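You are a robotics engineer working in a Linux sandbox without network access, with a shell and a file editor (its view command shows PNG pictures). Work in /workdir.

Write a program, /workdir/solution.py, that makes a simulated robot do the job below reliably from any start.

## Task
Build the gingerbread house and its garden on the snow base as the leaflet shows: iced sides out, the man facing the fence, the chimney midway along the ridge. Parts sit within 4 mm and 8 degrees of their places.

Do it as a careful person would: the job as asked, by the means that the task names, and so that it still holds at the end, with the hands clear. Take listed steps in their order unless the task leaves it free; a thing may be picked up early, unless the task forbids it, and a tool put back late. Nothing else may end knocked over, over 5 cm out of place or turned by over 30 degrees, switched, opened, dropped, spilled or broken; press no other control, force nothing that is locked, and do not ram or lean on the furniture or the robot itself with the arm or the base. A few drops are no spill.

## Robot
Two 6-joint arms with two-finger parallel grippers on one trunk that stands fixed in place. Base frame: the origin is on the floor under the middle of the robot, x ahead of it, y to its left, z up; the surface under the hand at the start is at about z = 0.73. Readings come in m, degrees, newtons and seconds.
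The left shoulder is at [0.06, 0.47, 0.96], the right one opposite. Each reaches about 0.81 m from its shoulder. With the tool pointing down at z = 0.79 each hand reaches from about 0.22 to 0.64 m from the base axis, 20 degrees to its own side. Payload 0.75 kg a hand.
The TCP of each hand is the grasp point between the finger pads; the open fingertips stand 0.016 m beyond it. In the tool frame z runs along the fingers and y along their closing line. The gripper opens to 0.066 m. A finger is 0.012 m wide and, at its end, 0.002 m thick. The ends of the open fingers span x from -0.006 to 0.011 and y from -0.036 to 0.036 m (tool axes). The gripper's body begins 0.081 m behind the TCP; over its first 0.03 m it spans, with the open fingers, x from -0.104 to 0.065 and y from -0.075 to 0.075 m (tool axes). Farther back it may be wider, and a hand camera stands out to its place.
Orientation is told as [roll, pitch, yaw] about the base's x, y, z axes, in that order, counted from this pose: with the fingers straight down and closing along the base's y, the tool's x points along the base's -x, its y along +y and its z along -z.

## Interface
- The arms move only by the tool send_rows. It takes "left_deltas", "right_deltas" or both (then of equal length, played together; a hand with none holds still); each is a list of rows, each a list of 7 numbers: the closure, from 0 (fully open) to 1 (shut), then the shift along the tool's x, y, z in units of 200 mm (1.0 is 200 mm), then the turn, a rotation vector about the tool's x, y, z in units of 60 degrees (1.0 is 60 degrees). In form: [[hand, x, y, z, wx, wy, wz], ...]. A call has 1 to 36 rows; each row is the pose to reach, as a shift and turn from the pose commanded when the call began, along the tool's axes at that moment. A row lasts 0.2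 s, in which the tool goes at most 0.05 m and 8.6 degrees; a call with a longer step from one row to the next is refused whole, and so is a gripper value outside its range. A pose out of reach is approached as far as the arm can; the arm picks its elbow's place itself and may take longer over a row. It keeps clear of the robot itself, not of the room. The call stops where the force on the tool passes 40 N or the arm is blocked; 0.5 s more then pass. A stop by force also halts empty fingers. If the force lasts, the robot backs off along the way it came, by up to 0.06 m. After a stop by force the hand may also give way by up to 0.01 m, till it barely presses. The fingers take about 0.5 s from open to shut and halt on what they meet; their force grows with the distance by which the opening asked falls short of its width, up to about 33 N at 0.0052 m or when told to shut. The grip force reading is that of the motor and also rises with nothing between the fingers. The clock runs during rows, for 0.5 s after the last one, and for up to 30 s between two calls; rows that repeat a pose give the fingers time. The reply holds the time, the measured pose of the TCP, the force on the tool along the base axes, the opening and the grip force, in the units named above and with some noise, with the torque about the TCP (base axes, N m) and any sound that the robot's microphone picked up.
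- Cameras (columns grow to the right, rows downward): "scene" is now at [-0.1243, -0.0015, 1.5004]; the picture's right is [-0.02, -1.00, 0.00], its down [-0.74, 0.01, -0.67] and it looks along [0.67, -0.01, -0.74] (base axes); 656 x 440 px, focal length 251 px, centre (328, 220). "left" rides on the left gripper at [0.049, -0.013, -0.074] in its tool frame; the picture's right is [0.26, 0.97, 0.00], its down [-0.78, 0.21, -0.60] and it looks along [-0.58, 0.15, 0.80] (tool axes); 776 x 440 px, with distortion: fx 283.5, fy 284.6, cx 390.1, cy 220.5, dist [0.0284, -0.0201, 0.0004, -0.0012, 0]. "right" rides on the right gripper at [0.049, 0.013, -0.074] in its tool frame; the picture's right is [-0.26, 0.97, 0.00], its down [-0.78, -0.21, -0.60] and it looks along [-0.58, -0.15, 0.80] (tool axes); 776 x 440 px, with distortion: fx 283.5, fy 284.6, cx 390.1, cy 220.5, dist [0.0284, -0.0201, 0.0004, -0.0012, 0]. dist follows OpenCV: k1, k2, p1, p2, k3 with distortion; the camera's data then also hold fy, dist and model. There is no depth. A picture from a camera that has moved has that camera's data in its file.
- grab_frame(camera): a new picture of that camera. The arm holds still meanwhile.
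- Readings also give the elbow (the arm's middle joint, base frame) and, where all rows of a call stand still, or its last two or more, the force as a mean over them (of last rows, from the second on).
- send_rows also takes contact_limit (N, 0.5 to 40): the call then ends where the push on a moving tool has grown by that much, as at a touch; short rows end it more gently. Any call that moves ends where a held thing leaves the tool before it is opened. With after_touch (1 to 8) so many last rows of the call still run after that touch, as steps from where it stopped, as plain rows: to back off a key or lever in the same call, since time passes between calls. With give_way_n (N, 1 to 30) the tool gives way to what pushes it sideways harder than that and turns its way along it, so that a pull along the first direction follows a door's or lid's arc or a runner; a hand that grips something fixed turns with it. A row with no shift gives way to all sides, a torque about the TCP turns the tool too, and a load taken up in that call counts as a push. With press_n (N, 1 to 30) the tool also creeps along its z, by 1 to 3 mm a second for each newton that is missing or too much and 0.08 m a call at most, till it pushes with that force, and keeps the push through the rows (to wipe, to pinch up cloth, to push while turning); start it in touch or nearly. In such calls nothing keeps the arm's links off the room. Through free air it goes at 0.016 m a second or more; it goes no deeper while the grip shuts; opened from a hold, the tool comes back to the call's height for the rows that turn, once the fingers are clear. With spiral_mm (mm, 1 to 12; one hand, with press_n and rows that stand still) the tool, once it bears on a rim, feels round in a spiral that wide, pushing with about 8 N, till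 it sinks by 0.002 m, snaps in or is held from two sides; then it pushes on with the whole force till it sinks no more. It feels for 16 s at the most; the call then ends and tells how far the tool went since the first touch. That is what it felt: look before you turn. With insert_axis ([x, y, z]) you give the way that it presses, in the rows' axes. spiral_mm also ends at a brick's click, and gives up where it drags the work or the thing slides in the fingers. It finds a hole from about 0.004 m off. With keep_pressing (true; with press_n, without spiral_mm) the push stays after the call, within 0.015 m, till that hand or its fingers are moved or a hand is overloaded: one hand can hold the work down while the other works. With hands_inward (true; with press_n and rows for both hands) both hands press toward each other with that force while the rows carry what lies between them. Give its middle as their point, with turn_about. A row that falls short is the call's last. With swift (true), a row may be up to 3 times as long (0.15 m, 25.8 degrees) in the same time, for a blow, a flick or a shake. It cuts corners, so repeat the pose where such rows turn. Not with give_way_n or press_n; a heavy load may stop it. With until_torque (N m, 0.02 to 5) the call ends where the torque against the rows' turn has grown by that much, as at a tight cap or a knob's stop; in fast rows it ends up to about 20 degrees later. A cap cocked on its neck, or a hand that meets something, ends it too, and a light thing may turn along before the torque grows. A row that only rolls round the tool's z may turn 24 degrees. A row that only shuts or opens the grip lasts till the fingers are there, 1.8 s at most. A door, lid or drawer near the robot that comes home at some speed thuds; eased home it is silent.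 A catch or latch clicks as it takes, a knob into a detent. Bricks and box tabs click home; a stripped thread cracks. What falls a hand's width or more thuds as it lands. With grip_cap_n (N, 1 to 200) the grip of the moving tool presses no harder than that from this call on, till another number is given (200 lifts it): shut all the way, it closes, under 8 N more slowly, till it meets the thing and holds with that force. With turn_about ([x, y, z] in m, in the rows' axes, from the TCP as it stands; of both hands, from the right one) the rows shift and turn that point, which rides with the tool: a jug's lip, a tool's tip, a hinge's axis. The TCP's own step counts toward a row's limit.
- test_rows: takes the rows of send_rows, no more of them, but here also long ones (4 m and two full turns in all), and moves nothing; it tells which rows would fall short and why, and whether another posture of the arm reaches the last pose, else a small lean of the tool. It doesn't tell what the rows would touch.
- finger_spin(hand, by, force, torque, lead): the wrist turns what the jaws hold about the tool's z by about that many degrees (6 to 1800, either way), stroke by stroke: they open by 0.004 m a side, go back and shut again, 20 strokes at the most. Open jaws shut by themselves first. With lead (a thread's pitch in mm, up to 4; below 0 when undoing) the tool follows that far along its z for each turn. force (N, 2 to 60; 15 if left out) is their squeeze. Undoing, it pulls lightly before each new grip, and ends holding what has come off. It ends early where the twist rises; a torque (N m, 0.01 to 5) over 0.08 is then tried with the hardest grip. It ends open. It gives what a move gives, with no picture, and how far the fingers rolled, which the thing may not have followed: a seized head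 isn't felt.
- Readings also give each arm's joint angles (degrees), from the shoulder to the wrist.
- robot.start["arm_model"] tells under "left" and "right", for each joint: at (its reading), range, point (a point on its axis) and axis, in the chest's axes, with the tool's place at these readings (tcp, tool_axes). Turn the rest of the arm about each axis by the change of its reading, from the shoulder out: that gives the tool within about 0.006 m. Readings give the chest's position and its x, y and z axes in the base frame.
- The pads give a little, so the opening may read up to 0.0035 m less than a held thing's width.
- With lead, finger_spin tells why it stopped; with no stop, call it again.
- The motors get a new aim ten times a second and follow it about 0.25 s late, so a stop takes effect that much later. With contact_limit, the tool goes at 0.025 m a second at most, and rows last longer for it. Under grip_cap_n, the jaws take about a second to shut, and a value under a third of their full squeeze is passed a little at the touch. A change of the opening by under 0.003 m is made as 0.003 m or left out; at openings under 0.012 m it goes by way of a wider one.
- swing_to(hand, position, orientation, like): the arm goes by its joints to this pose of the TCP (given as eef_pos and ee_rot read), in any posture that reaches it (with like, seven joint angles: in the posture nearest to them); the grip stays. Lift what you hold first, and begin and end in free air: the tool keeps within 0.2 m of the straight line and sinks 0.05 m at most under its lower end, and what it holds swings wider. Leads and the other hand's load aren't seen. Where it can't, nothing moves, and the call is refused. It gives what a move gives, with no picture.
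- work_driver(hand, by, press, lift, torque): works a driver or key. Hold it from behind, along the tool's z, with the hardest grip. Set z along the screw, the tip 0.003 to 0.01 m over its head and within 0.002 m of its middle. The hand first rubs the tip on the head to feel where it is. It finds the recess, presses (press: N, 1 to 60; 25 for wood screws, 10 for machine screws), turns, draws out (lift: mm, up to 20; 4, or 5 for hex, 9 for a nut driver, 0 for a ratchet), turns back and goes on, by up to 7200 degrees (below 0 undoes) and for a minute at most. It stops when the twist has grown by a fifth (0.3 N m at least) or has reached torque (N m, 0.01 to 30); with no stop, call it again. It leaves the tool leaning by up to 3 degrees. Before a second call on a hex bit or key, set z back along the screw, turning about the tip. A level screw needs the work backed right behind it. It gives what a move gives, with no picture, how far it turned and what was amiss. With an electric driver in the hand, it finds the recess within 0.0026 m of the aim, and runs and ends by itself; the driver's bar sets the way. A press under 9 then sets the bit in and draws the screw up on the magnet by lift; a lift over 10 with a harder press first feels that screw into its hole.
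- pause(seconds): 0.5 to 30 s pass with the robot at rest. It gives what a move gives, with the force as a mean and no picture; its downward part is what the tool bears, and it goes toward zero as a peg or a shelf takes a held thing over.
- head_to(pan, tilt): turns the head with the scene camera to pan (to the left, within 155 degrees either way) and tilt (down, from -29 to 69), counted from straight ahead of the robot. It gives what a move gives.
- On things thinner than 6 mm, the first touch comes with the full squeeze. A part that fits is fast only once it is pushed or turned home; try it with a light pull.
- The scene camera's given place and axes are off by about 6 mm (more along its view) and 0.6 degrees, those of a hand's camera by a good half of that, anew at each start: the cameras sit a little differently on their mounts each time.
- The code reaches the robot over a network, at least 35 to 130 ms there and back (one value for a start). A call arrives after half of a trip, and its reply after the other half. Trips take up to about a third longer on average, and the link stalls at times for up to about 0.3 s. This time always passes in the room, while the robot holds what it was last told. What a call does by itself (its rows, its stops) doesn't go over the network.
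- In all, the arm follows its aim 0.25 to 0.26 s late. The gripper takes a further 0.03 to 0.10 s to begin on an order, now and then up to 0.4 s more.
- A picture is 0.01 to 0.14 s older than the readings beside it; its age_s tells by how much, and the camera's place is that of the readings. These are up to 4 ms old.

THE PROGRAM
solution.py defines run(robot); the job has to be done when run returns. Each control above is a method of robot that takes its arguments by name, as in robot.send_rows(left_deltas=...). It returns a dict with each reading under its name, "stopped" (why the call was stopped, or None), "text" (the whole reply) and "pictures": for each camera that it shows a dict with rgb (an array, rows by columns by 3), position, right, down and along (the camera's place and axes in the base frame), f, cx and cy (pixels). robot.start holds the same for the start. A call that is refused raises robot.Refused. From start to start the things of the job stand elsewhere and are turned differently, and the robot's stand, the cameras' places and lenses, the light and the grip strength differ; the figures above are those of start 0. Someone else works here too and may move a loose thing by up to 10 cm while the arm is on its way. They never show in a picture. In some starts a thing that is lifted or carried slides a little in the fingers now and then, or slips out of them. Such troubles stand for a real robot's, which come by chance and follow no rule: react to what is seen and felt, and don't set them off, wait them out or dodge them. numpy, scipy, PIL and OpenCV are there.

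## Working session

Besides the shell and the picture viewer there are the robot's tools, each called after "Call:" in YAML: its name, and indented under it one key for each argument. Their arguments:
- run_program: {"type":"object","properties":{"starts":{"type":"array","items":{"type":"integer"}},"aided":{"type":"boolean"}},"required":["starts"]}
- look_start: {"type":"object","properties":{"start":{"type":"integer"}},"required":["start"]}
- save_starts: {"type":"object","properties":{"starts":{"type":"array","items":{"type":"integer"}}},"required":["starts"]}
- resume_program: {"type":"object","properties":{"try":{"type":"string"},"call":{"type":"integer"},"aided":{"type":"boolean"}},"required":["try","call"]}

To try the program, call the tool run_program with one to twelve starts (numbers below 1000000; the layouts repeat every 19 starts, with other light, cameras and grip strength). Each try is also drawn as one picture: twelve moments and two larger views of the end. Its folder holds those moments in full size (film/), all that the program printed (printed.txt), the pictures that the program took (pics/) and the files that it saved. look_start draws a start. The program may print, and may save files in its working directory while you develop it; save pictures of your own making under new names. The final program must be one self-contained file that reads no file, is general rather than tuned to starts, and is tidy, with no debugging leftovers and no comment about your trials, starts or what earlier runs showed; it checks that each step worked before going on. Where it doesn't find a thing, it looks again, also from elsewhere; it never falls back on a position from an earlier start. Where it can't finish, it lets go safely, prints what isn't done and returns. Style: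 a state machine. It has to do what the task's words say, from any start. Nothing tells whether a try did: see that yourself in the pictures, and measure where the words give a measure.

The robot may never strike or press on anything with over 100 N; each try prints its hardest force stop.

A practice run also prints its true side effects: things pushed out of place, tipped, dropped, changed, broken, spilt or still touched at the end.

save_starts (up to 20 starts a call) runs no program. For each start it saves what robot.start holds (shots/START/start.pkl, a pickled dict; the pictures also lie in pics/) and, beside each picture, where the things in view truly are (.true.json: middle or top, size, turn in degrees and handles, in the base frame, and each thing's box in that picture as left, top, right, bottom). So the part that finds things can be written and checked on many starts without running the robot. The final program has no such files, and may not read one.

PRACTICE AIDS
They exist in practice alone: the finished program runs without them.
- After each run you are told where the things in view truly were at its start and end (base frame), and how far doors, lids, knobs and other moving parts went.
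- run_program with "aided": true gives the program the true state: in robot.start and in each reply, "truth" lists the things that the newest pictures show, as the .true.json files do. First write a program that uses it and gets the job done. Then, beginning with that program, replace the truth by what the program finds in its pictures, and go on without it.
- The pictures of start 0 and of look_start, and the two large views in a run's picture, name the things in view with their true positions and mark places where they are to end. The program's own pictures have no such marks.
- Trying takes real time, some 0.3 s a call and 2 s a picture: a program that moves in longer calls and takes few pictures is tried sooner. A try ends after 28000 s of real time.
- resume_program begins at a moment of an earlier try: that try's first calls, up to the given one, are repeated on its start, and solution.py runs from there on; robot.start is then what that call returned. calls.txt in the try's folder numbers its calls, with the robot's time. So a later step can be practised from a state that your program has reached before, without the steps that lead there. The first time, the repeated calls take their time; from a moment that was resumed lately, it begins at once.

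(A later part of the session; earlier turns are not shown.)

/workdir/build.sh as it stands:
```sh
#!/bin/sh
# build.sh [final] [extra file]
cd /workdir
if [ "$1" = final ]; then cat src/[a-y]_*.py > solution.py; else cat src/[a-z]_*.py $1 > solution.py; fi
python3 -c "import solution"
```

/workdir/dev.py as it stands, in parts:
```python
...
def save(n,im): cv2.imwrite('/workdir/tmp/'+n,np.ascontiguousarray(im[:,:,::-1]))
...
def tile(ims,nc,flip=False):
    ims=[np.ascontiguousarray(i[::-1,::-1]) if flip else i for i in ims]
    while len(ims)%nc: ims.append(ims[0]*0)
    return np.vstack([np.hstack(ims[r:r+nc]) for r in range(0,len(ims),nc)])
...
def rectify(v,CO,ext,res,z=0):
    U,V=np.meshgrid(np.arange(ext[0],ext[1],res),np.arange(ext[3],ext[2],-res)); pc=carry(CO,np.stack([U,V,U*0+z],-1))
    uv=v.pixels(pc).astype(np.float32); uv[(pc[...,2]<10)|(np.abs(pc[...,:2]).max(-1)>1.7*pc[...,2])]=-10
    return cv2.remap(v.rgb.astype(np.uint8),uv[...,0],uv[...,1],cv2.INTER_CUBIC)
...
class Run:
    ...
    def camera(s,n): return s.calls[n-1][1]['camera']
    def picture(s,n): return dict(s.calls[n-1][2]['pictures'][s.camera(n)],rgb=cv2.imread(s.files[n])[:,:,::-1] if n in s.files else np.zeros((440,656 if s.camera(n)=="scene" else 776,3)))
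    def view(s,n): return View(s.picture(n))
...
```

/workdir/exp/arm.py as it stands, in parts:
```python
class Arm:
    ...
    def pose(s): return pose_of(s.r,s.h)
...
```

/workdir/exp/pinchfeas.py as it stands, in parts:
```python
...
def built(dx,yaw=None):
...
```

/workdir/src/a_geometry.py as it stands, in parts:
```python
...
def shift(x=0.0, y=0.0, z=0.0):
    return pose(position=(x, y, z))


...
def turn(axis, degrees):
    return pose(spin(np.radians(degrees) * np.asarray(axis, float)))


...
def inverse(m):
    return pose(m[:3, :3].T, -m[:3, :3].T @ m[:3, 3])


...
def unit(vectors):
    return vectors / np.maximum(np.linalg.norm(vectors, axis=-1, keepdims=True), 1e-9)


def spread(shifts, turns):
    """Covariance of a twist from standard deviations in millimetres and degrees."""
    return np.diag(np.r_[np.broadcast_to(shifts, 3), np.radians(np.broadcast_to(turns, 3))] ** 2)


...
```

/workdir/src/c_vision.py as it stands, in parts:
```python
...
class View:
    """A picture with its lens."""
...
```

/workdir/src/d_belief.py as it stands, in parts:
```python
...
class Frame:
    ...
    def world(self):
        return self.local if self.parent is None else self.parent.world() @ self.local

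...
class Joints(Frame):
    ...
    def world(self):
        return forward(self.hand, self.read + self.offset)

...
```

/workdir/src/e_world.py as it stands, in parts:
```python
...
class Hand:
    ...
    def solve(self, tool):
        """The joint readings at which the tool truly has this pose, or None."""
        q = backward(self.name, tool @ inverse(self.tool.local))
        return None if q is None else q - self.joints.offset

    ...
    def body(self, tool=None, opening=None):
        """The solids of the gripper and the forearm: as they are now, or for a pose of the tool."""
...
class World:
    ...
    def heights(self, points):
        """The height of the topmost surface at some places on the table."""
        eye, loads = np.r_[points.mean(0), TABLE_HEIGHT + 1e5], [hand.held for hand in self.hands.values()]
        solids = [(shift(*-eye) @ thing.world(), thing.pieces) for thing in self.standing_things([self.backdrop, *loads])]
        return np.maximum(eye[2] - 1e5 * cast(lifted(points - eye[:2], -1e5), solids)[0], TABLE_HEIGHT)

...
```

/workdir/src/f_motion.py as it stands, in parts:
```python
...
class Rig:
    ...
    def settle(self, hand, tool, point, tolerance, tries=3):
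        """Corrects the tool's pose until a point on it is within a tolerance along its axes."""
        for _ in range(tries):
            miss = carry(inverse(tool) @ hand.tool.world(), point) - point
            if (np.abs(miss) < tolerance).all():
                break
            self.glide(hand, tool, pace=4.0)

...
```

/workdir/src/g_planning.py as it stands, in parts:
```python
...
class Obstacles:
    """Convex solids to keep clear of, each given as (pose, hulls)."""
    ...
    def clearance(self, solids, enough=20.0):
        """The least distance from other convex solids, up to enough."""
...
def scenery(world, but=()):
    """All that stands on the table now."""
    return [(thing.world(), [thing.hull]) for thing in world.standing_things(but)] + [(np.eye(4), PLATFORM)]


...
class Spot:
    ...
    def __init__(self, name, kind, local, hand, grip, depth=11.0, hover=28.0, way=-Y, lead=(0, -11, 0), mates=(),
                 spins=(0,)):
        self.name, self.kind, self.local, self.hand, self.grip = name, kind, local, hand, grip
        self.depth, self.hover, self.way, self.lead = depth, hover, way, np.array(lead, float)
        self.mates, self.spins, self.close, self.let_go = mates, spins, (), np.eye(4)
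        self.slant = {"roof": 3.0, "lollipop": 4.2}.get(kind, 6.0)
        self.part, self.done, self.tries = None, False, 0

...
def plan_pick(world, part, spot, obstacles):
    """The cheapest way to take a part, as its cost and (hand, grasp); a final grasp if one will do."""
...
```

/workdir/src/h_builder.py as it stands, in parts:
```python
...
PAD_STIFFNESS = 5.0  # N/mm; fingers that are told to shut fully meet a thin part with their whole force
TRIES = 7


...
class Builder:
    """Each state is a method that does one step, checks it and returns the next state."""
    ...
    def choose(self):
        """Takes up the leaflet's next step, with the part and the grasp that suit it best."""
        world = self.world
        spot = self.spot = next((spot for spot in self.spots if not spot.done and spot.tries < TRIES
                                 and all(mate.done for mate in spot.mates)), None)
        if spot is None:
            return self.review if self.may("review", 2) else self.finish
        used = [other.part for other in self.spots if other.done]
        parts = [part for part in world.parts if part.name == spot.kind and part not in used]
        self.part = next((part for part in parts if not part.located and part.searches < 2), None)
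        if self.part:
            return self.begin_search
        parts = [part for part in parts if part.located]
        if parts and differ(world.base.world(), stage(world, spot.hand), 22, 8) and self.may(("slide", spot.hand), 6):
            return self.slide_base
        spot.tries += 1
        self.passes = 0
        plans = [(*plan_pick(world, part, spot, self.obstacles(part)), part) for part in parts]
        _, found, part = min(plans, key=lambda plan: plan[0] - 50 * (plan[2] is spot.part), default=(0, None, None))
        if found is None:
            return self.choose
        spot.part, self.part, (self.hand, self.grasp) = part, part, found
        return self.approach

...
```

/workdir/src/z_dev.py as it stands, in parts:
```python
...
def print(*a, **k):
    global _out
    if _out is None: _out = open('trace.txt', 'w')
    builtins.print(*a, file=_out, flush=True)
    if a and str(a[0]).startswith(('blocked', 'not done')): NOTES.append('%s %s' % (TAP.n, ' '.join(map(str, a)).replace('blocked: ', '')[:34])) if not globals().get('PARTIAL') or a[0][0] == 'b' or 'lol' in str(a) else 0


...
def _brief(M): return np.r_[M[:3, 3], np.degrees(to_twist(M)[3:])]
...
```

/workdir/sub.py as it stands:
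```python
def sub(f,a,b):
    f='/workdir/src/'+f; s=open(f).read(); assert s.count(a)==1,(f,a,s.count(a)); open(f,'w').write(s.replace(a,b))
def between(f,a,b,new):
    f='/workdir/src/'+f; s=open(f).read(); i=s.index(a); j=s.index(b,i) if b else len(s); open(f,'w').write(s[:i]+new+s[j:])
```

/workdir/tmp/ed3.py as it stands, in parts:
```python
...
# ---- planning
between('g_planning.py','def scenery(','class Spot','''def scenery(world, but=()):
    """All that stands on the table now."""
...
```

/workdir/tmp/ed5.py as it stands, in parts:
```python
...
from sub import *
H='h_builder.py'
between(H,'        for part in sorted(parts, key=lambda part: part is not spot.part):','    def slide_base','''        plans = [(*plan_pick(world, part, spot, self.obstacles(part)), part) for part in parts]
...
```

View /workdir/tmp/m.png

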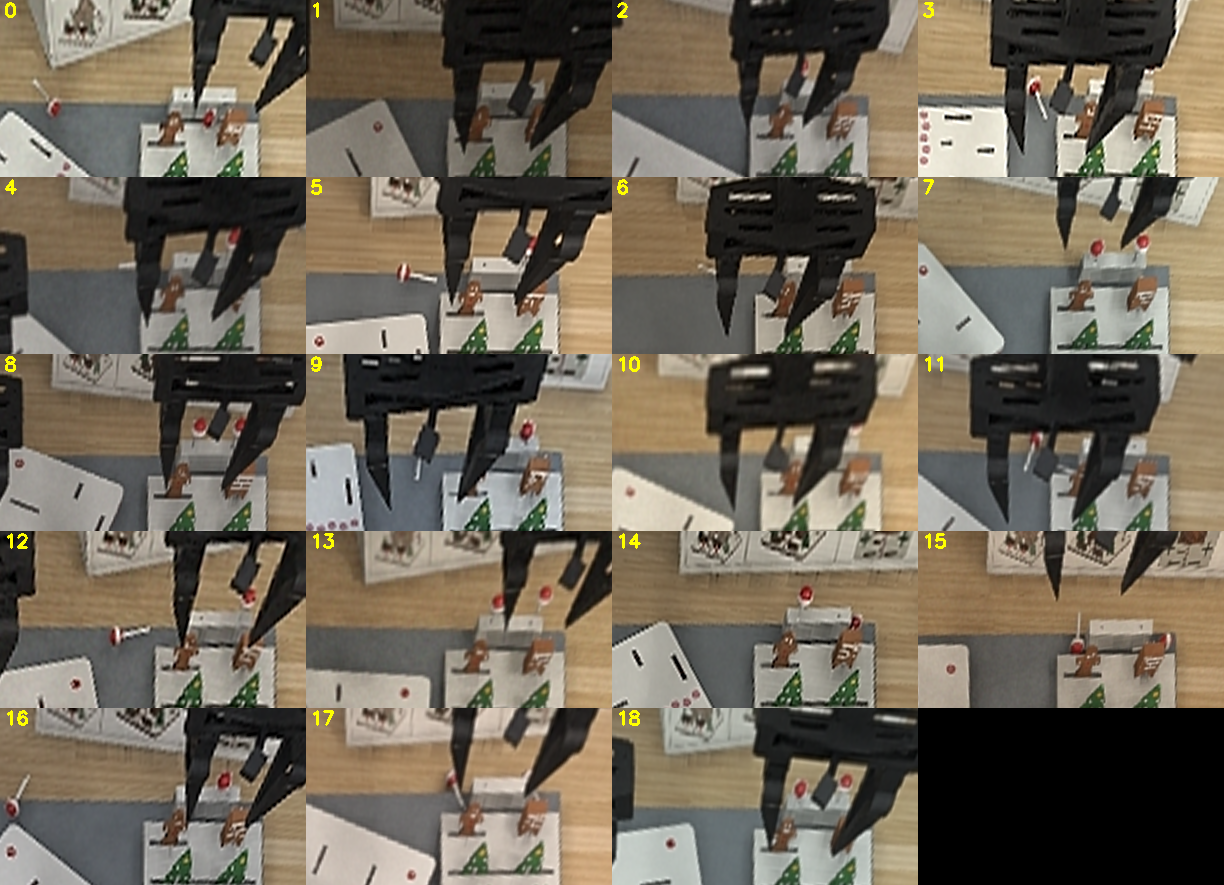

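```bash
cd /workdir && cat > exp/lolfeas.py <<'E'
from exp.pinchfeas import *
import sys
def lay(w,part,x,y,az):
    zb=w.heights(np.array([[x,y]],float))[0]; tip=np.array([x,y])+58*np.array([np.cos(np.radians(az)),np.sin(np.radians(az))]); zt=w.heights(tip[None])[0]
    slope=np.degrees(np.arcsin(np.clip((zb+11.3-zt-2)/58,-1,1)))
    M=shift(x,y,zb+11.3)@turn(Z,az)@turn(Y,-90+slope)@turn(Z,7)
    part.settle(w.mat,inverse(w.mat.world())@M,spread(1,1)); part.located=True; return zb
if __name__=='__main__':
  dx=int(sys.argv[1]); w,spots=built(dx); sw=[s for s in spots if s.kind=='lollipop']
  for s in sw: s.part.located=False; s.done=False
  part=sw[0].part
  for x in (630,660,700):
    row=''
    for y in (90,40,-25,-90,-140,-200,-350):
        row+='  %d:'%y
        for az in (36,126,216,306):
            part.located=False
            if lay(w,part,x+dx,y,az)>745: row+=' #'; continue
            c,f=plan_pick(w,part,sw[0],Obstacles(scenery(w,[part])))
            row+=' -' if f is None else ' %s%d'%(f[0].name[0],c)
    print(x+dx,row,flush=True)
E
(time python3 exp/lolfeas.py 0) 2>&1 | grep -v -E "^$|user|sys" & python3 exp/lolfeas.py 50 > tmp/o50.txt; wait; cat tmp/o50.txt
```

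```text
630   90: - l29 l34 l10  40: - l34 - -  -25: - - r48 -  -90: r31 - r29 -  -140: r12 r31 r27 r33  -200: r30 r33 r32 r29  -350: r28 r27 r27 r27
660   90: - l42 - l34  40: - - - -  -25: - - - -  -90: - - r35 -  -140: r31 - r31 -  -200: r34 - r40 -  -350: r34 r30 r30 r29
700   90: - - - -  40: - - - -  -25: - - - -  -90: - - - -  -140: - - - -  -200: r13 - - -  -350: r10 r28 r27 r29
real	1m22.074s
680   90: - - - -  40: - - - -  -25: - - - -  -90: - - - -  -140: r14 - r36 -  -200: - - - -  -350: r30 r33 r29 r33
710   90: - - - -  40: - - - -  -25: - - - -  -90: - - - -  -140: - - - -  -200: - - - -  -350: r40 r38 r34 r35
750   90: - - - -  40: - - - -  -25: - - - -  -90: - - - -  -140: - - - -  -200: - - - -  -350: r17 - r35 -
```

```bash
cd /workdir && cat > exp/lolmap.py <<'E'
from dev import *
ims=[]
for s in (0,1,3,4,5,6,9,10,11,12,14,15,16,17):
    S=pickle.load(open(f'/workdir/shots/{s}/start.pkl','rb')); v=View(S['pictures']['right'])
    dx={1:50,3:50,4:50,13:-50,17:-50,7:-100,15:-100}.get(s,0)
    im=rectify(v,inverse(v.stated)@shift(dx,0,749)@turn(Z,-90),(-80,420,540,780),1.25)
    im=np.ascontiguousarray(im); cv2.putText(im,str(s),(4,16),0,0.6,(255,255,0),2); ims.append(im)
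save('m.png',tile(ims,3))
E
python3 exp/lolmap.py
```

```text
(no output)
```

View /workdir/tmp/m.png

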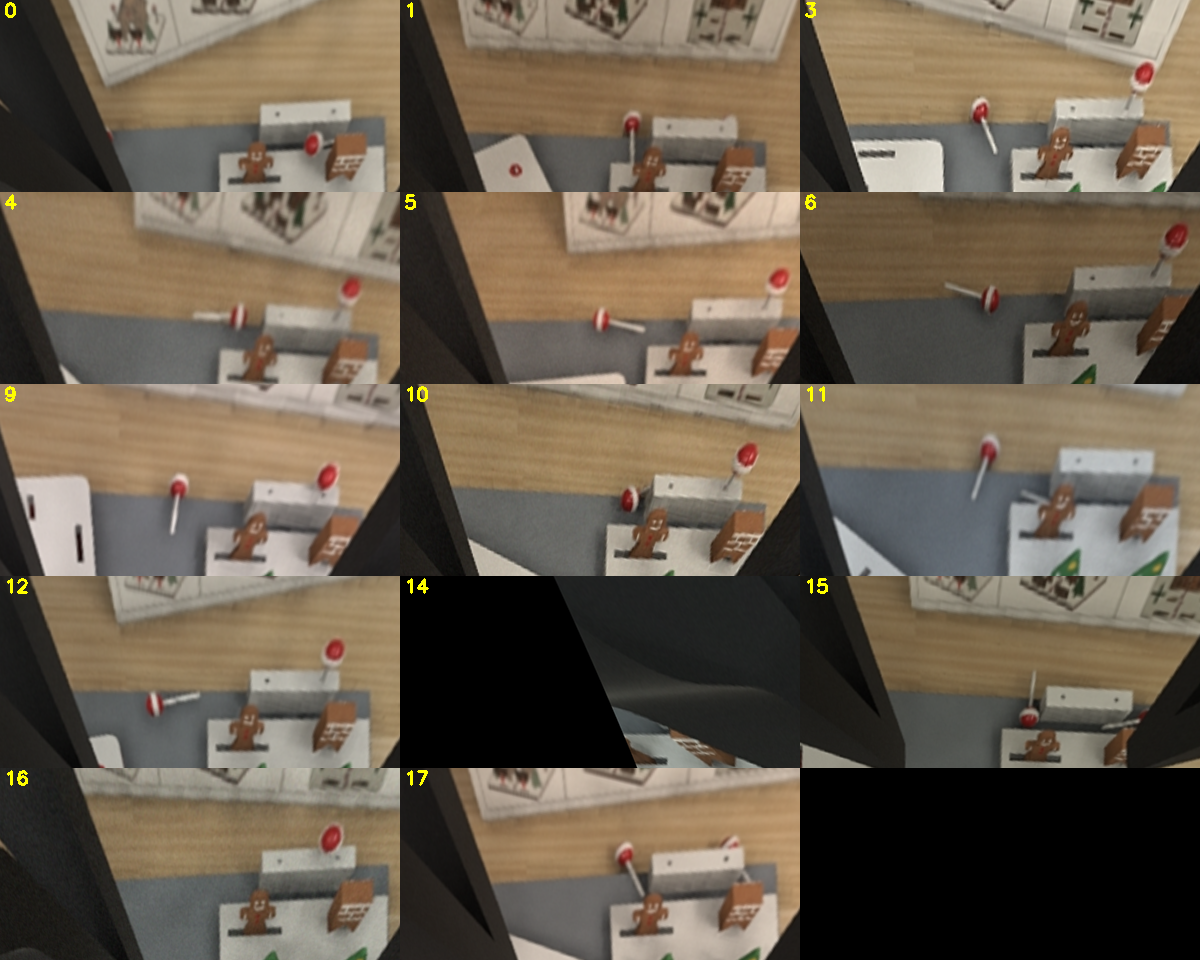

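```bash
cd /workdir && cat > tmp/e.py <<'E'
from sub import *
sub('h_builder.py','TRIES = 7\n','')
sub('h_builder.py','spot.tries < TRIES','spot.tries < spot.most_tries')
sub('g_planning.py','''        self.slant = {"roof": 3.0, "lollipop": 4.2}.get(kind, 6.0)
''','''        self.slant, self.most_tries = {"roof": (3.0, 7), "lollipop": (4.2, 14)}.get(kind, (6.0, 7))
''')
E
python3 tmp/e.py
cat > exp/x_search.py <<'E'
def dev_setup(b):
    for s in b.spots:
        if s.kind != 'lollipop': s.tries = 99
    def slide_base(b):
        print('FOUND', [(p.located, _brief(p.world())[:3], p.world()[:3, 2] * 10) for p in b.world.parts if p.name == 'lollipop'])
        return None
    Builder.slide_base = slide_base
    Builder.approach = slide_base
MAX_CALLS = 150
PARTIAL = True
E
./build.sh exp/x_search.py
```

```text
(no output)
```

Call:
run_program:
  starts: [0,1,9,10,11,14,15,17]
  aided: true

```text
start 0: the program ran to its end; ended at 95 s after 36 calls; force stops 0; side effects: none; picture: runs/033_start0/film.png
truly, at the start (base frame, m): snow base middle [0.443, 0.009, 0.746], turned 50.0 degrees; gingerbread side wall middle [0.357, 0.335, 0.776], turned -90.0 degrees; gingerbread side wall middle [0.409, 0.335, 0.776], turned -90.0 degrees; gingerbread front gable middle [0.617, 0.335, 0.797], turned -90.0 degrees; gingerbread back gable middle [0.565, 0.335, 0.797], turned -90.0 degrees; gingerbread roof panel middle [0.461, 0.335, 0.784], turned -90.0 degrees; gingerbread roof panel middle [0.513, 0.335, 0.784], turned -90.0 degrees; gingerbread chimney middle [0.567, -0.325, 0.773], turned -89.0 degrees; forked tree half middle [0.432, -0.235, 0.771], turned -90.0 degrees; pointed tree half middle [0.497, -0.235, 0.774], turned -90.0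 degrees; forked tree half middle [0.432, -0.325, 0.771], turned -90.0 degrees; pointed tree half middle [0.497, -0.325, 0.774], turned -90.0 degrees; gingerbread fence middle [0.367, -0.231, 0.76], turned -90.0 degrees; gingerbread fence middle [0.367, -0.329, 0.76], turned -90.0 degrees; gingerbread man middle [0.562, -0.223, 0.771], turned -90.0 degrees; red lollipop middle [0.603, -0.312, 0.754], turned -153.0 degrees
truly, at the end (base frame, m): snow base middle [0.443, 0.009, 0.746], turned 50.0 degrees; gingerbread side wall middle [0.357, 0.335, 0.776], turned -90.0 degrees; gingerbread side wall middle [0.409, 0.335, 0.776], turned -90.0 degrees; gingerbread front gable middle [0.617, 0.335, 0.797], turned -90.0 degrees; gingerbread back gable middle [0.565, 0.335, 0.797], turned -90.0 degrees; gingerbread roof panel middle [0.461, 0.335, 0.784], turned -90.0 degrees; gingerbread roof panel middle [0.513, 0.335, 0.784], turned -90.0 degrees; gingerbread chimney middle [0.567, -0.325, 0.773], turned -89.0 degrees; forked tree half middle [0.432, -0.235, 0.771], turned -90.0 degrees; pointed tree half middle [0.497, -0.235, 0.774], turned -90.0 degrees; forked tree half middle [0.432, -0.325, 0.771], turned -90.0 degrees; pointed tree half middle [0.497, -0.325, 0.774], turned -90.0 degrees; gingerbread fence middle [0.367, -0.231, 0.76], turned -90.0 degrees; gingerbread fence middle [0.367, -0.329, 0.76], turned -90.0 degrees; gingerbread man middle [0.562, -0.223, 0.771], turned -90.0 degrees; red lollipop middle [0.603, -0.312, 0.754], turned -153.0 degrees
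NOTES 35 not done: left lollipop; 35 not done: right lollipop
OFF [] calls 36 t 91.2 real 120 cpu 19

start 1: the program ran to its end; ended at 90 s after 34 calls; force stops 0; side effects: none; picture: runs/033_start1/film.png
truly, at the start (base frame, m): snow base middle [0.52, 0.006, 0.746], turned -64.0 degrees; gingerbread side wall middle [0.407, 0.335, 0.776], turned -90.0 degrees; gingerbread side wall middle [0.459, 0.335, 0.776], turned -90.0 degrees; gingerbread front gable middle [0.667, 0.335, 0.797], turned -90.0 degrees; gingerbread back gable middle [0.615, 0.335, 0.797], turned -90.0 degrees; gingerbread roof panel middle [0.511, 0.335, 0.784], turned -90.0 degrees; gingerbread roof panel middle [0.563, 0.335, 0.784], turned -90.0 degrees; gingerbread chimney middle [0.617, -0.325, 0.773], turned -90.0 degrees; forked tree half middle [0.482, -0.235, 0.771], turned -90.0 degrees; pointed tree half middle [0.547, -0.235, 0.774], turned -90.0 degrees; forked tree half middle [0.482, -0.325, 0.771], turned -90.0 degrees; pointed tree half middle [0.547, -0.325, 0.774], turned -90.0 degrees; gingerbread fence middle [0.417, -0.231, 0.76], turned -90.0 degrees; gingerbread fence middle [0.417, -0.329, 0.76], turned -90.0 degrees; gingerbread man middle [0.612, -0.223, 0.771], turned -90.0 degrees; red lollipop middle [0.689, -0.209, 0.741], turned 91.0 degrees
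truly, at the end (base frame, m): snow base middle [0.52, 0.006, 0.746], turned -64.0 degrees; gingerbread side wall middle [0.407, 0.335, 0.776], turned -90.0 degrees; gingerbread side wall middle [0.459, 0.335, 0.776], turned -90.0 degrees; gingerbread front gable middle [0.667, 0.335, 0.797], turned -90.0 degrees; gingerbread back gable middle [0.615, 0.335, 0.797], turned -90.0 degrees; gingerbread roof panel middle [0.511, 0.335, 0.784], turned -90.0 degrees; gingerbread roof panel middle [0.563, 0.335, 0.784], turned -90.0 degrees; gingerbread chimney middle [0.617, -0.325, 0.773], turned -90.0 degrees; forked tree half middle [0.482, -0.235, 0.771], turned -90.0 degrees; pointed tree half middle [0.547, -0.235, 0.774], turned -90.0 degrees; forked tree half middle [0.482, -0.325, 0.771], turned -90.0 degrees; pointed tree half middle [0.547, -0.325, 0.774], turned -90.0 degrees; gingerbread fence middle [0.417, -0.231, 0.76], turned -90.0 degrees; gingerbread fence middle [0.417, -0.329, 0.76], turned -90.0 degrees; gingerbread man middle [0.612, -0.223, 0.771], turned -90.0 degrees; red lollipop middle [0.687, -0.339, 0.741], turned 99.0 degrees
NOTES 33 not done: left lollipop; 33 not done: right lollipop
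OFF [] calls 34 t 86.2 real 111 cpu 18

start 9: the program ran to its end; ended at 118 s after 44 calls; force stops 0; side effects: none; picture: runs/033_start9/film.png
truly, at the start (base frame, m): snow base middle [0.5, 0.067, 0.746], turned 6.0 degrees; gingerbread side wall middle [0.357, 0.335, 0.776], turned -90.0 degrees; gingerbread side wall middle [0.409, 0.335, 0.776], turned -90.0 degrees; gingerbread front gable middle [0.617, 0.335, 0.797], turned -90.0 degrees; gingerbread back gable middle [0.565, 0.335, 0.797], turned -90.0 degrees; gingerbread roof panel middle [0.461, 0.335, 0.784], turned -90.0 degrees; gingerbread roof panel middle [0.513, 0.335, 0.784], turned -90.0 degrees; gingerbread chimney middle [0.567, -0.325, 0.773], turned -90.0 degrees; forked tree half middle [0.432, -0.235, 0.771], turned -90.0 degrees; pointed tree half middle [0.497, -0.235, 0.774], turned -90.0 degrees; forked tree half middle [0.432, -0.325, 0.771], turned -90.0 degrees; pointed tree half middle [0.497, -0.325, 0.774], turned -90.0 degrees; gingerbread fence middle [0.367, -0.231, 0.76], turned -90.0 degrees; gingerbread fence middle [0.367, -0.329, 0.76], turned -90.0 degrees; gingerbread man middle [0.562, -0.223, 0.771], turned -90.0 degrees; red lollipop middle [0.649, -0.316, 0.759], turned 101.0 degrees
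truly, at the end (base frame, m): snow base middle [0.5, 0.067, 0.746], turned 6.0 degrees; gingerbread side wall middle [0.357, 0.335, 0.776], turned -90.0 degrees; gingerbread side wall middle [0.409, 0.335, 0.776], turned -90.0 degrees; gingerbread front gable middle [0.617, 0.335, 0.797], turned -90.0 degrees; gingerbread back gable middle [0.565, 0.335, 0.797], turned -90.0 degrees; gingerbread roof panel middle [0.461, 0.335, 0.784], turned -90.0 degrees; gingerbread roof panel middle [0.513, 0.335, 0.784], turned -90.0 degrees; gingerbread chimney middle [0.534, -0.26, 0.773], turned -87.0 degrees; forked tree half middle [0.432, -0.235, 0.771], turned -90.0 degrees; pointed tree half middle [0.497, -0.235, 0.774], turned -90.0 degrees; forked tree half middle [0.432, -0.325, 0.771], turned -90.0 degrees; pointed tree half middle [0.497, -0.325, 0.774], turned -90.0 degrees; gingerbread fence middle [0.367, -0.231, 0.76], turned -90.0 degrees; gingerbread fence middle [0.367, -0.329, 0.76], turned -90.0 degrees; gingerbread man middle [0.562, -0.223, 0.771], turned -90.0 degrees; red lollipop middle [0.649, -0.316, 0.759], turned 101.0 degrees
NOTES 43 not done: left lollipop; 43 not done: right lollipop
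OFF [] calls 44 t 114.7 real 140 cpu 21

start 10: the program ran to its end; ended at 88 s after 34 calls; force stops 0; side effects: none; picture: runs/033_start10/film.png
truly, at the start (base frame, m): snow base middle [0.434, 0.023, 0.746], turned -25.0 degrees; gingerbread side wall middle [0.357, 0.335, 0.776], turned -90.0 degrees; gingerbread side wall middle [0.409, 0.335, 0.776], turned -90.0 degrees; gingerbread front gable middle [0.617, 0.335, 0.797], turned -90.0 degrees; gingerbread back gable middle [0.565, 0.335, 0.797], turned -90.0 degrees; gingerbread roof panel middle [0.461, 0.335, 0.784], turned -90.0 degrees; gingerbread roof panel middle [0.513, 0.335, 0.784], turned -90.0 degrees; gingerbread chimney middle [0.567, -0.325, 0.773], turned -90.0 degrees; forked tree half middle [0.432, -0.235, 0.771], turned -90.0 degrees; pointed tree half middle [0.497, -0.235, 0.774], turned -90.0 degrees; forked tree half middle [0.432, -0.325, 0.771], turned -90.0 degrees; pointed tree half middle [0.497, -0.325, 0.774], turned -90.0 degrees; gingerbread fence middle [0.367, -0.231, 0.76], turned -90.0 degrees; gingerbread fence middle [0.367, -0.329, 0.76], turned -90.0 degrees; gingerbread man middle [0.562, -0.223, 0.771], turned -90.0 degrees; red lollipop middle [0.629, -0.315, 0.772], turned -90.0 degrees
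truly, at the end (base frame, m): snow base middle [0.434, 0.023, 0.746], turned -25.0 degrees; gingerbread side wall middle [0.357, 0.335, 0.776], turned -90.0 degrees; gingerbread side wall middle [0.409, 0.335, 0.776], turned -90.0 degrees; gingerbread front gable middle [0.617, 0.335, 0.797], turned -90.0 degrees; gingerbread back gable middle [0.565, 0.335, 0.797], turned -90.0 degrees; gingerbread roof panel middle [0.461, 0.335, 0.784], turned -90.0 degrees; gingerbread roof panel middle [0.513, 0.335, 0.784], turned -90.0 degrees; gingerbread chimney middle [0.567, -0.325, 0.773], turned -90.0 degrees; forked tree half middle [0.432, -0.235, 0.771], turned -90.0 degrees; pointed tree half middle [0.497, -0.235, 0.774], turned -90.0 degrees; forked tree half middle [0.432, -0.325, 0.771], turned -90.0 degrees; pointed tree half middle [0.497, -0.325, 0.774], turned -90.0 degrees; gingerbread fence middle [0.367, -0.231, 0.76], turned -90.0 degrees; gingerbread fence middle [0.367, -0.329, 0.76], turned -90.0 degrees; gingerbread man middle [0.562, -0.223, 0.771], turned -90.0 degrees; red lollipop middle [0.629, -0.315, 0.772], turned -90.0 degrees
NOTES 33 not done: left lollipop; 33 not done: right lollipop
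OFF [] calls 34 t 83.6 real 108 cpu 18

start 11: the program ran to its end; ended at 94 s after 36 calls; force stops 0; side effects: none; picture: runs/033_start11/film.png
truly, at the start (base frame, m): snow base middle [0.449, 0.089, 0.746], turned -38.0 degrees; gingerbread side wall middle [0.357, 0.335, 0.776], turned -90.0 degrees; gingerbread side wall middle [0.409, 0.335, 0.776], turned -90.0 degrees; gingerbread front gable middle [0.617, 0.335, 0.797], turned -90.0 degrees; gingerbread back gable middle [0.565, 0.335, 0.797], turned -90.0 degrees; gingerbread roof panel middle [0.461, 0.335, 0.784], turned -90.0 degrees; gingerbread roof panel middle [0.513, 0.335, 0.784], turned -90.0 degrees; gingerbread chimney middle [0.567, -0.325, 0.773], turned -90.0 degrees; forked tree half middle [0.432, -0.235, 0.771], turned -90.0 degrees; pointed tree half middle [0.497, -0.235, 0.774], turned -90.0 degrees; forked tree half middle [0.432, -0.325, 0.771], turned -90.0 degrees; pointed tree half middle [0.497, -0.325, 0.774], turned -90.0 degrees; gingerbread fence middle [0.367, -0.231, 0.76], turned -90.0 degrees; gingerbread fence middle [0.367, -0.329, 0.76], turned -90.0 degrees; gingerbread man middle [0.562, -0.223, 0.771], turned -90.0 degrees; red lollipop middle [0.644, -0.148, 0.741], turned -108.0 degrees
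truly, at the end (base frame, m): snow base middle [0.449, 0.089, 0.746], turned -38.0 degrees; gingerbread side wall middle [0.357, 0.335, 0.776], turned -90.0 degrees; gingerbread side wall middle [0.409, 0.335, 0.776], turned -90.0 degrees; gingerbread front gable middle [0.617, 0.335, 0.797], turned -90.0 degrees; gingerbread back gable middle [0.565, 0.335, 0.797], turned -90.0 degrees; gingerbread roof panel middle [0.461, 0.335, 0.784], turned -90.0 degrees; gingerbread roof panel middle [0.513, 0.335, 0.784], turned -90.0 degrees; gingerbread chimney middle [0.567, -0.325, 0.773], turned -90.0 degrees; forked tree half middle [0.432, -0.235, 0.771], turned -90.0 degrees; pointed tree half middle [0.497, -0.235, 0.774], turned -90.0 degrees; forked tree half middle [0.432, -0.325, 0.771], turned -90.0 degrees; pointed tree half middle [0.497, -0.325, 0.774], turned -90.0 degrees; gingerbread fence middle [0.367, -0.231, 0.76], turned -90.0 degrees; gingerbread fence middle [0.367, -0.329, 0.76], turned -90.0 degrees; gingerbread man middle [0.562, -0.223, 0.771], turned -90.0 degrees; red lollipop middle [0.597, -0.216, 0.754], turned 4.0 degrees
NOTES 35 not done: left lollipop; 35 not done: right lollipop
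OFF [] calls 36 t 91.1 real 114 cpu 18

start 14: the program ran to its end; ended at 89 s after 34 calls; force stops 0; side effects: none; picture: runs/033_start14/film.png
truly, at the start (base frame, m): snow base middle [0.464, 0.005, 0.746], turned 27.0 degrees; gingerbread side wall middle [0.357, 0.335, 0.776], turned -90.0 degrees; gingerbread side wall middle [0.409, 0.335, 0.776], turned -90.0 degrees; gingerbread front gable middle [0.617, 0.335, 0.797], turned -90.0 degrees; gingerbread back gable middle [0.565, 0.335, 0.797], turned -90.0 degrees; gingerbread roof panel middle [0.461, 0.335, 0.784], turned -90.0 degrees; gingerbread roof panel middle [0.513, 0.335, 0.784], turned -90.0 degrees; gingerbread chimney middle [0.567, -0.325, 0.773], turned -90.0 degrees; forked tree half middle [0.432, -0.235, 0.771], turned -90.0 degrees; pointed tree half middle [0.497, -0.235, 0.774], turned -90.0 degrees; forked tree half middle [0.432, -0.325, 0.771], turned -90.0 degrees; pointed tree half middle [0.497, -0.325, 0.774], turned -90.0 degrees; gingerbread fence middle [0.367, -0.231, 0.76], turned -90.0 degrees; gingerbread fence middle [0.367, -0.329, 0.76], turned -90.0 degrees; gingerbread man middle [0.562, -0.223, 0.771], turned -90.0 degrees; red lollipop middle [0.629, -0.25, 0.772], turned -90.0 degrees
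truly, at the end (base frame, m): snow base middle [0.464, 0.005, 0.746], turned 27.0 degrees; gingerbread side wall middle [0.357, 0.335, 0.776], turned -90.0 degrees; gingerbread side wall middle [0.409, 0.335, 0.776], turned -90.0 degrees; gingerbread front gable middle [0.617, 0.335, 0.797], turned -90.0 degrees; gingerbread back gable middle [0.565, 0.335, 0.797], turned -90.0 degrees; gingerbread roof panel middle [0.461, 0.335, 0.784], turned -90.0 degrees; gingerbread roof panel middle [0.513, 0.335, 0.784], turned -90.0 degrees; gingerbread chimney middle [0.567, -0.325, 0.773], turned -90.0 degrees; forked tree half middle [0.432, -0.235, 0.771], turned -90.0 degrees; pointed tree half middle [0.497, -0.235, 0.774], turned -90.0 degrees; forked tree half middle [0.432, -0.325, 0.771], turned -90.0 degrees; pointed tree half middle [0.497, -0.325, 0.774], turned -90.0 degrees; gingerbread fence middle [0.367, -0.231, 0.76], turned -90.0 degrees; gingerbread fence middle [0.367, -0.329, 0.76], turned -90.0 degrees; gingerbread man middle [0.562, -0.223, 0.771], turned -90.0 degrees; red lollipop middle [0.613, -0.341, 0.752], turned 71.0 degrees
NOTES 33 not done: left lollipop; 33 not done: right lollipop
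OFF [] calls 34 t 85.5 real 111 cpu 18

start 15: the program ran to its end; ended at 88 s after 35 calls; force stops 0; side effects: none; picture: runs/033_start15/film.png
truly, at the start (base frame, m): snow base middle [0.401, 0.109, 0.746], turned -90.0 degrees; gingerbread side wall middle [0.257, 0.335, 0.776], turned -90.0 degrees; gingerbread side wall middle [0.309, 0.335, 0.776], turned -90.0 degrees; gingerbread front gable middle [0.517, 0.335, 0.797], turned -90.0 degrees; gingerbread back gable middle [0.465, 0.335, 0.797], turned -90.0 degrees; gingerbread roof panel middle [0.361, 0.335, 0.784], turned -90.0 degrees; gingerbread roof panel middle [0.413, 0.335, 0.784], turned -90.0 degrees; gingerbread chimney middle [0.467, -0.325, 0.773], turned -90.0 degrees; forked tree half middle [0.332, -0.235, 0.771], turned -90.0 degrees; pointed tree half middle [0.397, -0.235, 0.774], turned -90.0 degrees; forked tree half middle [0.332, -0.325, 0.771], turned -90.0 degrees; pointed tree half middle [0.397, -0.325, 0.774], turned -90.0 degrees; gingerbread fence middle [0.267, -0.231, 0.76], turned -90.0 degrees; gingerbread fence middle [0.267, -0.329, 0.76], turned -90.0 degrees; gingerbread man middle [0.462, -0.223, 0.771], turned -90.0 degrees; red lollipop middle [0.514, -0.342, 0.749], turned 13.0 degrees
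truly, at the end (base frame, m): snow base middle [0.401, 0.109, 0.746], turned -90.0 degrees; gingerbread side wall middle [0.257, 0.335, 0.776], turned -90.0 degrees; gingerbread side wall middle [0.309, 0.335, 0.776], turned -90.0 degrees; gingerbread front gable middle [0.517, 0.335, 0.797], turned -90.0 degrees; gingerbread back gable middle [0.465, 0.335, 0.797], turned -90.0 degrees; gingerbread roof panel middle [0.361, 0.335, 0.784], turned -90.0 degrees; gingerbread roof panel middle [0.413, 0.335, 0.784], turned -90.0 degrees; gingerbread chimney middle [0.467, -0.325, 0.773], turned -90.0 degrees; forked tree half middle [0.332, -0.235, 0.771], turned -90.0 degrees; pointed tree half middle [0.397, -0.235, 0.774], turned -90.0 degrees; forked tree half middle [0.332, -0.325, 0.771], turned -90.0 degrees; pointed tree half middle [0.397, -0.325, 0.774], turned -90.0 degrees; gingerbread fence middle [0.267, -0.231, 0.76], turned -90.0 degrees; gingerbread fence middle [0.267, -0.329, 0.76], turned -90.0 degrees; gingerbread man middle [0.462, -0.223, 0.771], turned -90.0 degrees; red lollipop middle [0.514, -0.342, 0.749], turned 13.0 degrees
NOTES 34 not done: left lollipop; 34 not done: right lollipop
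OFF [] calls 35 t 84.5 real 109 cpu 17

start 17: the program ran to its end; ended at 97 s after 35 calls; force stops 0; side effects: none; picture: runs/033_start17/film.png
truly, at the start (base frame, m): snow base middle [0.42, -0.001, 0.746], turned -113.0 degrees; gingerbread side wall middle [0.307, 0.335, 0.776], turned -90.0 degrees; gingerbread side wall middle [0.359, 0.335, 0.776], turned -90.0 degrees; gingerbread front gable middle [0.567, 0.335, 0.797], turned -90.0 degrees; gingerbread back gable middle [0.515, 0.335, 0.797], turned -90.0 degrees; gingerbread roof panel middle [0.411, 0.335, 0.784], turned -90.0 degrees; gingerbread roof panel middle [0.463, 0.335, 0.784], turned -90.0 degrees; gingerbread chimney middle [0.517, -0.325, 0.773], turned -90.0 degrees; forked tree half middle [0.382, -0.235, 0.771], turned -90.0 degrees; pointed tree half middle [0.447, -0.235, 0.774], turned -90.0 degrees; forked tree half middle [0.382, -0.325, 0.771], turned -90.0 degrees; pointed tree half middle [0.447, -0.325, 0.774], turned -90.0 degrees; gingerbread fence middle [0.317, -0.231, 0.76], turned -90.0 degrees; gingerbread fence middle [0.317, -0.329, 0.76], turned -90.0 degrees; gingerbread man middle [0.512, -0.223, 0.771], turned -90.0 degrees; red lollipop middle [0.593, -0.341, 0.741], turned 118.0 degrees
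truly, at the end (base frame, m): snow base middle [0.42, -0.001, 0.746], turned -113.0 degrees; gingerbread side wall middle [0.307, 0.335, 0.776], turned -90.0 degrees; gingerbread side wall middle [0.359, 0.335, 0.776], turned -90.0 degrees; gingerbread front gable middle [0.567, 0.335, 0.797], turned -90.0 degrees; gingerbread back gable middle [0.515, 0.335, 0.797], turned -90.0 degrees; gingerbread roof panel middle [0.411, 0.335, 0.784], turned -90.0 degrees; gingerbread roof panel middle [0.463, 0.335, 0.784], turned -90.0 degrees; gingerbread chimney middle [0.517, -0.325, 0.773], turned -90.0 degrees; forked tree half middle [0.382, -0.235, 0.771], turned -90.0 degrees; pointed tree half middle [0.447, -0.235, 0.774], turned -90.0 degrees; forked tree half middle [0.382, -0.325, 0.771], turned -90.0 degrees; pointed tree half middle [0.447, -0.325, 0.774], turned -90.0 degrees; gingerbread fence middle [0.317, -0.231, 0.76], turned -90.0 degrees; gingerbread fence middle [0.317, -0.329, 0.76], turned -90.0 degrees; gingerbread man middle [0.512, -0.223, 0.771], turned -90.0 degrees; red lollipop middle [0.593, -0.341, 0.741], turned 118.0 degrees
NOTES 34 not done: left lollipop; 34 not done: right lollipop
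OFF [] calls 35 t 94.0 real 117 cpu 18
```

```bash
cd /workdir && for s in 0 1 9 10 11 14 15 17; do echo "== $s"; grep -E "identify|Error" runs/033_start$s/trace.txt | sed 's/  */ /g; s/\[ /[/g; s/identify lollipop//' | cut -c1-150; done
```

```text
== 0
  near [594. -281.1 760.8] e60 [606.7 -305.4 755.4] [-4.1 8.7 2.8] true [603. -312. 754.] -153.0 65
  near [628.3 -27.3 749.3] e77 [646.7 -9.3 748.9] [-7.9 -6.2 0.3] true [603. -312. 754.] -153.0 65
== 1
  near [706.9 -336.7 737.9] e79 [688.7 -338.6 738.7] [9.9 1.5 -0. ] true [687. -339. 741.] 99.0 90
  near [706.7 -206.4 738.4] e75 [688.8 -205.9 737.9] [10. 0.1 0.3] true [687. -339. 741.] 99.0 90
== 9
  near [631.4 -309.2 775.2] e66 [642.2 -315.8 758.2] [-5.2 1.9 8.3] true [649. -316. 759.] 101.0 34
  near [635.4 -142.3 746. ] e74 [617.6 -141. 749.3] [10. -0.7 -0.4] true [649. -316. 759.] 101.0 34
== 10
  near [629.5 -311.8 775.3] e41 [620. -317. 771.1] [0.5 -0.4 10. ] true [629. -315. 772.] -90.0 0
  near [628.2 -216.5 749.8] e66 [635.9 -231.9 751.7] [-5.5 8.4 -0. ] true [629. -315. 772.] -90.0 0
== 11
  near [569.1 -229.9 760.9] e55 [589. -216.2 755.1] [-6.9 -6.4 3.3] true [597. -216. 754.] 4.0 66
  near [660.1 -156.3 738.6] e75 [635.8 -148.5 742.4] [9.4 -3.3 -0.1] true [597. -216. 754.] 4.0 66
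== 14
  near [638.2 -191.6 745.9] e54 [632. -246.8 773.1] [0.1 0.7 10. ] true [613. -341. 752.] 71.0 97
  near [634.4 -344.2 750.5] e56 [617.1 -335.9 753.3] [9.5 -2.9 -1.3] true [613. -341. 752.] 71.0 97
== 15
  near [513.4 -371.3 748.1] e70 [507.2 -342.1 748.2] [2.5 -9.7 0.1] true [514. -342. 749.] 13.0 90
  near [508.9 -213.1 747.6] e75 [532.9 -216.4 748.6] [-10. 0.9 -0.4] true [514. -342. 749.] 13.0 90
== 17
  near [613.4 -199.3 740.2] e85 [595.7 -206.7 741.2] [9.2 3.9 -0.2] true [593. -341. 741.] 118.0 90
  near [611.9 -330.2 742.2] e66 [595.5 -338.1 741.5] [8.7 4.9 -0.8] true [593. -341. 741.] 118.0 90
```

```bash
cd /workdir && grep -n "^PALM\|^FINGERS\|^ARM\|^PLATFORM" -A7 src/b_shapes.py | cut -c1-170 | head -30; cat > exp/lolcases.py <<'E'
from exp.pinchfeas import *
import sys
def az(a): return (np.cos(np.radians(a)),np.sin(np.radians(a)),0)
def ball(b,a): return (np.array(b)-23.5*np.array(az(a)),az(a))
CASES={'0a':(0,(603,-312,754),(-.41,.81,.42)),'0b':(0,(648,-11,749),(-.79,-.62,0)),'1a':(50,(687,-339,741),(.99,.15,0)),'1b':(50,(689,-209,741),(1,0,0)),
'3':(50,*ball((695,-145,749),20)),'4':(50,*ball((678,-217,749),-90)),'5':(0,*ball((625,-171,749),80)),'6':(0,*ball((640,-157,749),-108)),
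'9a':(0,(649,-316,759),(-.52,.19,.83)),'9b':(0,(624,-141,749),(1,-.07,0)),'10':(0,(644,-231,749),(-.55,.84,0)),'11a':(0,(597,-216,754),(-.66,-.62,.41)),
'11b':(0,(644,-148,741),(.94,-.33,0)),'12':(0,*ball((622,-112,749),102)),'14':(0,(613,-341,752),(.95,-.29,-.12)),'15a':(-100,(514,-342,749),(.25,-.97,0)),'15b':(-100,(539,-216,749),(-1,.09,0)),
'16':(0,*ball((632,38,749),155)),'17a':(-50,(596,-207,741),(.92,.39,0)),'17b':(-50,(593,-341,741),(.87,.49,0))}
def case(k,man=True):
    dx,c,ax=CASES[k]; w,spots=built(dx); sw=[s for s in spots if s.kind=='lollipop']
    for s in sw: s.part.located=False; s.done=False
    if not man:
        s=next(s for s in spots if s.kind=='man'); s.part.settle(w.base,s.local,spread(1,1))
    part=sw[0].part; z=unit(np.array(ax,float)); x=unit(np.cross(z,(.3,.2,1)))
    part.settle(w.mat,inverse(w.mat.world())@pose(np.c_[x,np.cross(z,x),z],np.array(c)+23.5*z),spread(1,1)); part.located=True
    return w,sw,part
if __name__=='__main__':
  for k in sys.argv[1:] or CASES:
    out=k
    for man in (True,False):
        w,sw,part=case(k,man); obs=Obstacles(scenery(w,[part])); t=time.time()
        c,f=plan_pick(w,part,sw[0],obs)
        if f is None: out+=' | -'; continue
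        h,g=f; T=part.world()@g.tool
        out+=' | %s %.0f %s tilt%.0f el%.0f room%.1f %.0fs'%(h.name[0],c,'final' if g.final else 'w%d'%g.width,np.degrees(np.arccos(-T[2,2])),np.degrees(h.solve(T)[2]),obs.clearance(h.body(T,g.opening),9),time.time()-t)
    print(out,flush=True)
E
python3 exp/lolcases.py
```

```text
208:FINGERS = {side: finger(side) for side in (-1, 1)}
209:PALM = [block((-22, 20), (-76, 76), (-105, -76)), block((-38, 30), (-30, 30), (-140, -80)),
210-        block((20, 68), (-36, 36), (-105, -68)), block((-120, -38), (-25, 25), (-142, -88)),
211-        block((-36, 36), (-36, 36), (-235, -140))]
212:ARM = [block((-32, 32), (-32, 32), (-200, 20)), block((-28, 28), (-54, 54), (-330, -190))]
213:PLATFORM = [block((-100, 180), (-600, 600), (700, 836))]
214-
215-# A plate's x runs across it, its y up and its z out of the iced face.
216-
217-
218-def plate(outline, colour=BROWN, **details):
219-    return [Slab(outline, -3, 3, colour, **details)]
220-
0a | r 4 final tilt36 el51 room3.0 0s | r 4 final tilt36 el51 room3.0 0s
0b | r 35 w22 tilt45 el46 room3.6 1s | r 35 w22 tilt45 el46 room3.6 1s
1a | r 43 w22 tilt31 el55 room-1.0 1s | r 43 w22 tilt31 el55 room-1.0 1s
1b | - | -
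3 | r 34 w22 tilt45 el49 room1.8 1s | r 33 w22 tilt45 el49 room3.2 1s
4 | - | -
5 | r 29 w22 tilt21 el56 room3.1 1s | r 27 w22 tilt33 el64 room4.2 1s
6 | r 29 w22 tilt30 el45 room6.1 1s | r 28 w22 tilt34 el61 room4.0 1s
9a | r 4 final tilt6 el48 room2.7 0s | r 4 final tilt6 el48 room2.7 0s
9b | r 29 w22 tilt34 el60 room3.7 1s | r 28 w22 tilt34 el57 room4.1 1s
10 | r 32 w22 tilt10 el38 room3.2 1s | r 32 w22 tilt18 el41 room2.0 1s
11a | r 30 w22 tilt17 el48 room1.7 1s | r 5 final tilt16 el73 room3.5 0s
11b | r 32 w22 tilt33 el45 room3.8 1s | r 32 w22 tilt33 el45 room3.8 1s
12 | r 37 w22 tilt30 el53 room0.1 1s | r 31 w22 tilt39 el56 room1.4 1s
14 | r 41 w22 tilt16 el38 room0.2 1s | r 41 w22 tilt16 el38 room0.2 1s
15a | r 32 w22 tilt4 el84 room1.0 2s | r 32 w22 tilt4 el84 room1.0 2s
15b | r 29 w22 tilt13 el62 room2.1 2s | r 29 w22 tilt13 el62 room2.1 2s
16 | l 36 w22 tilt53 el54 room3.3 1s | l 36 w22 tilt53 el54 room3.3 1s
17a | r 28 w22 tilt15 el50 room3.7 1s | r 28 w22 tilt15 el50 room3.7 1s
17b | r 30 w22 tilt2 el53 room3.0 1s | r 30 w22 tilt2 el53 room3.0 1s
```

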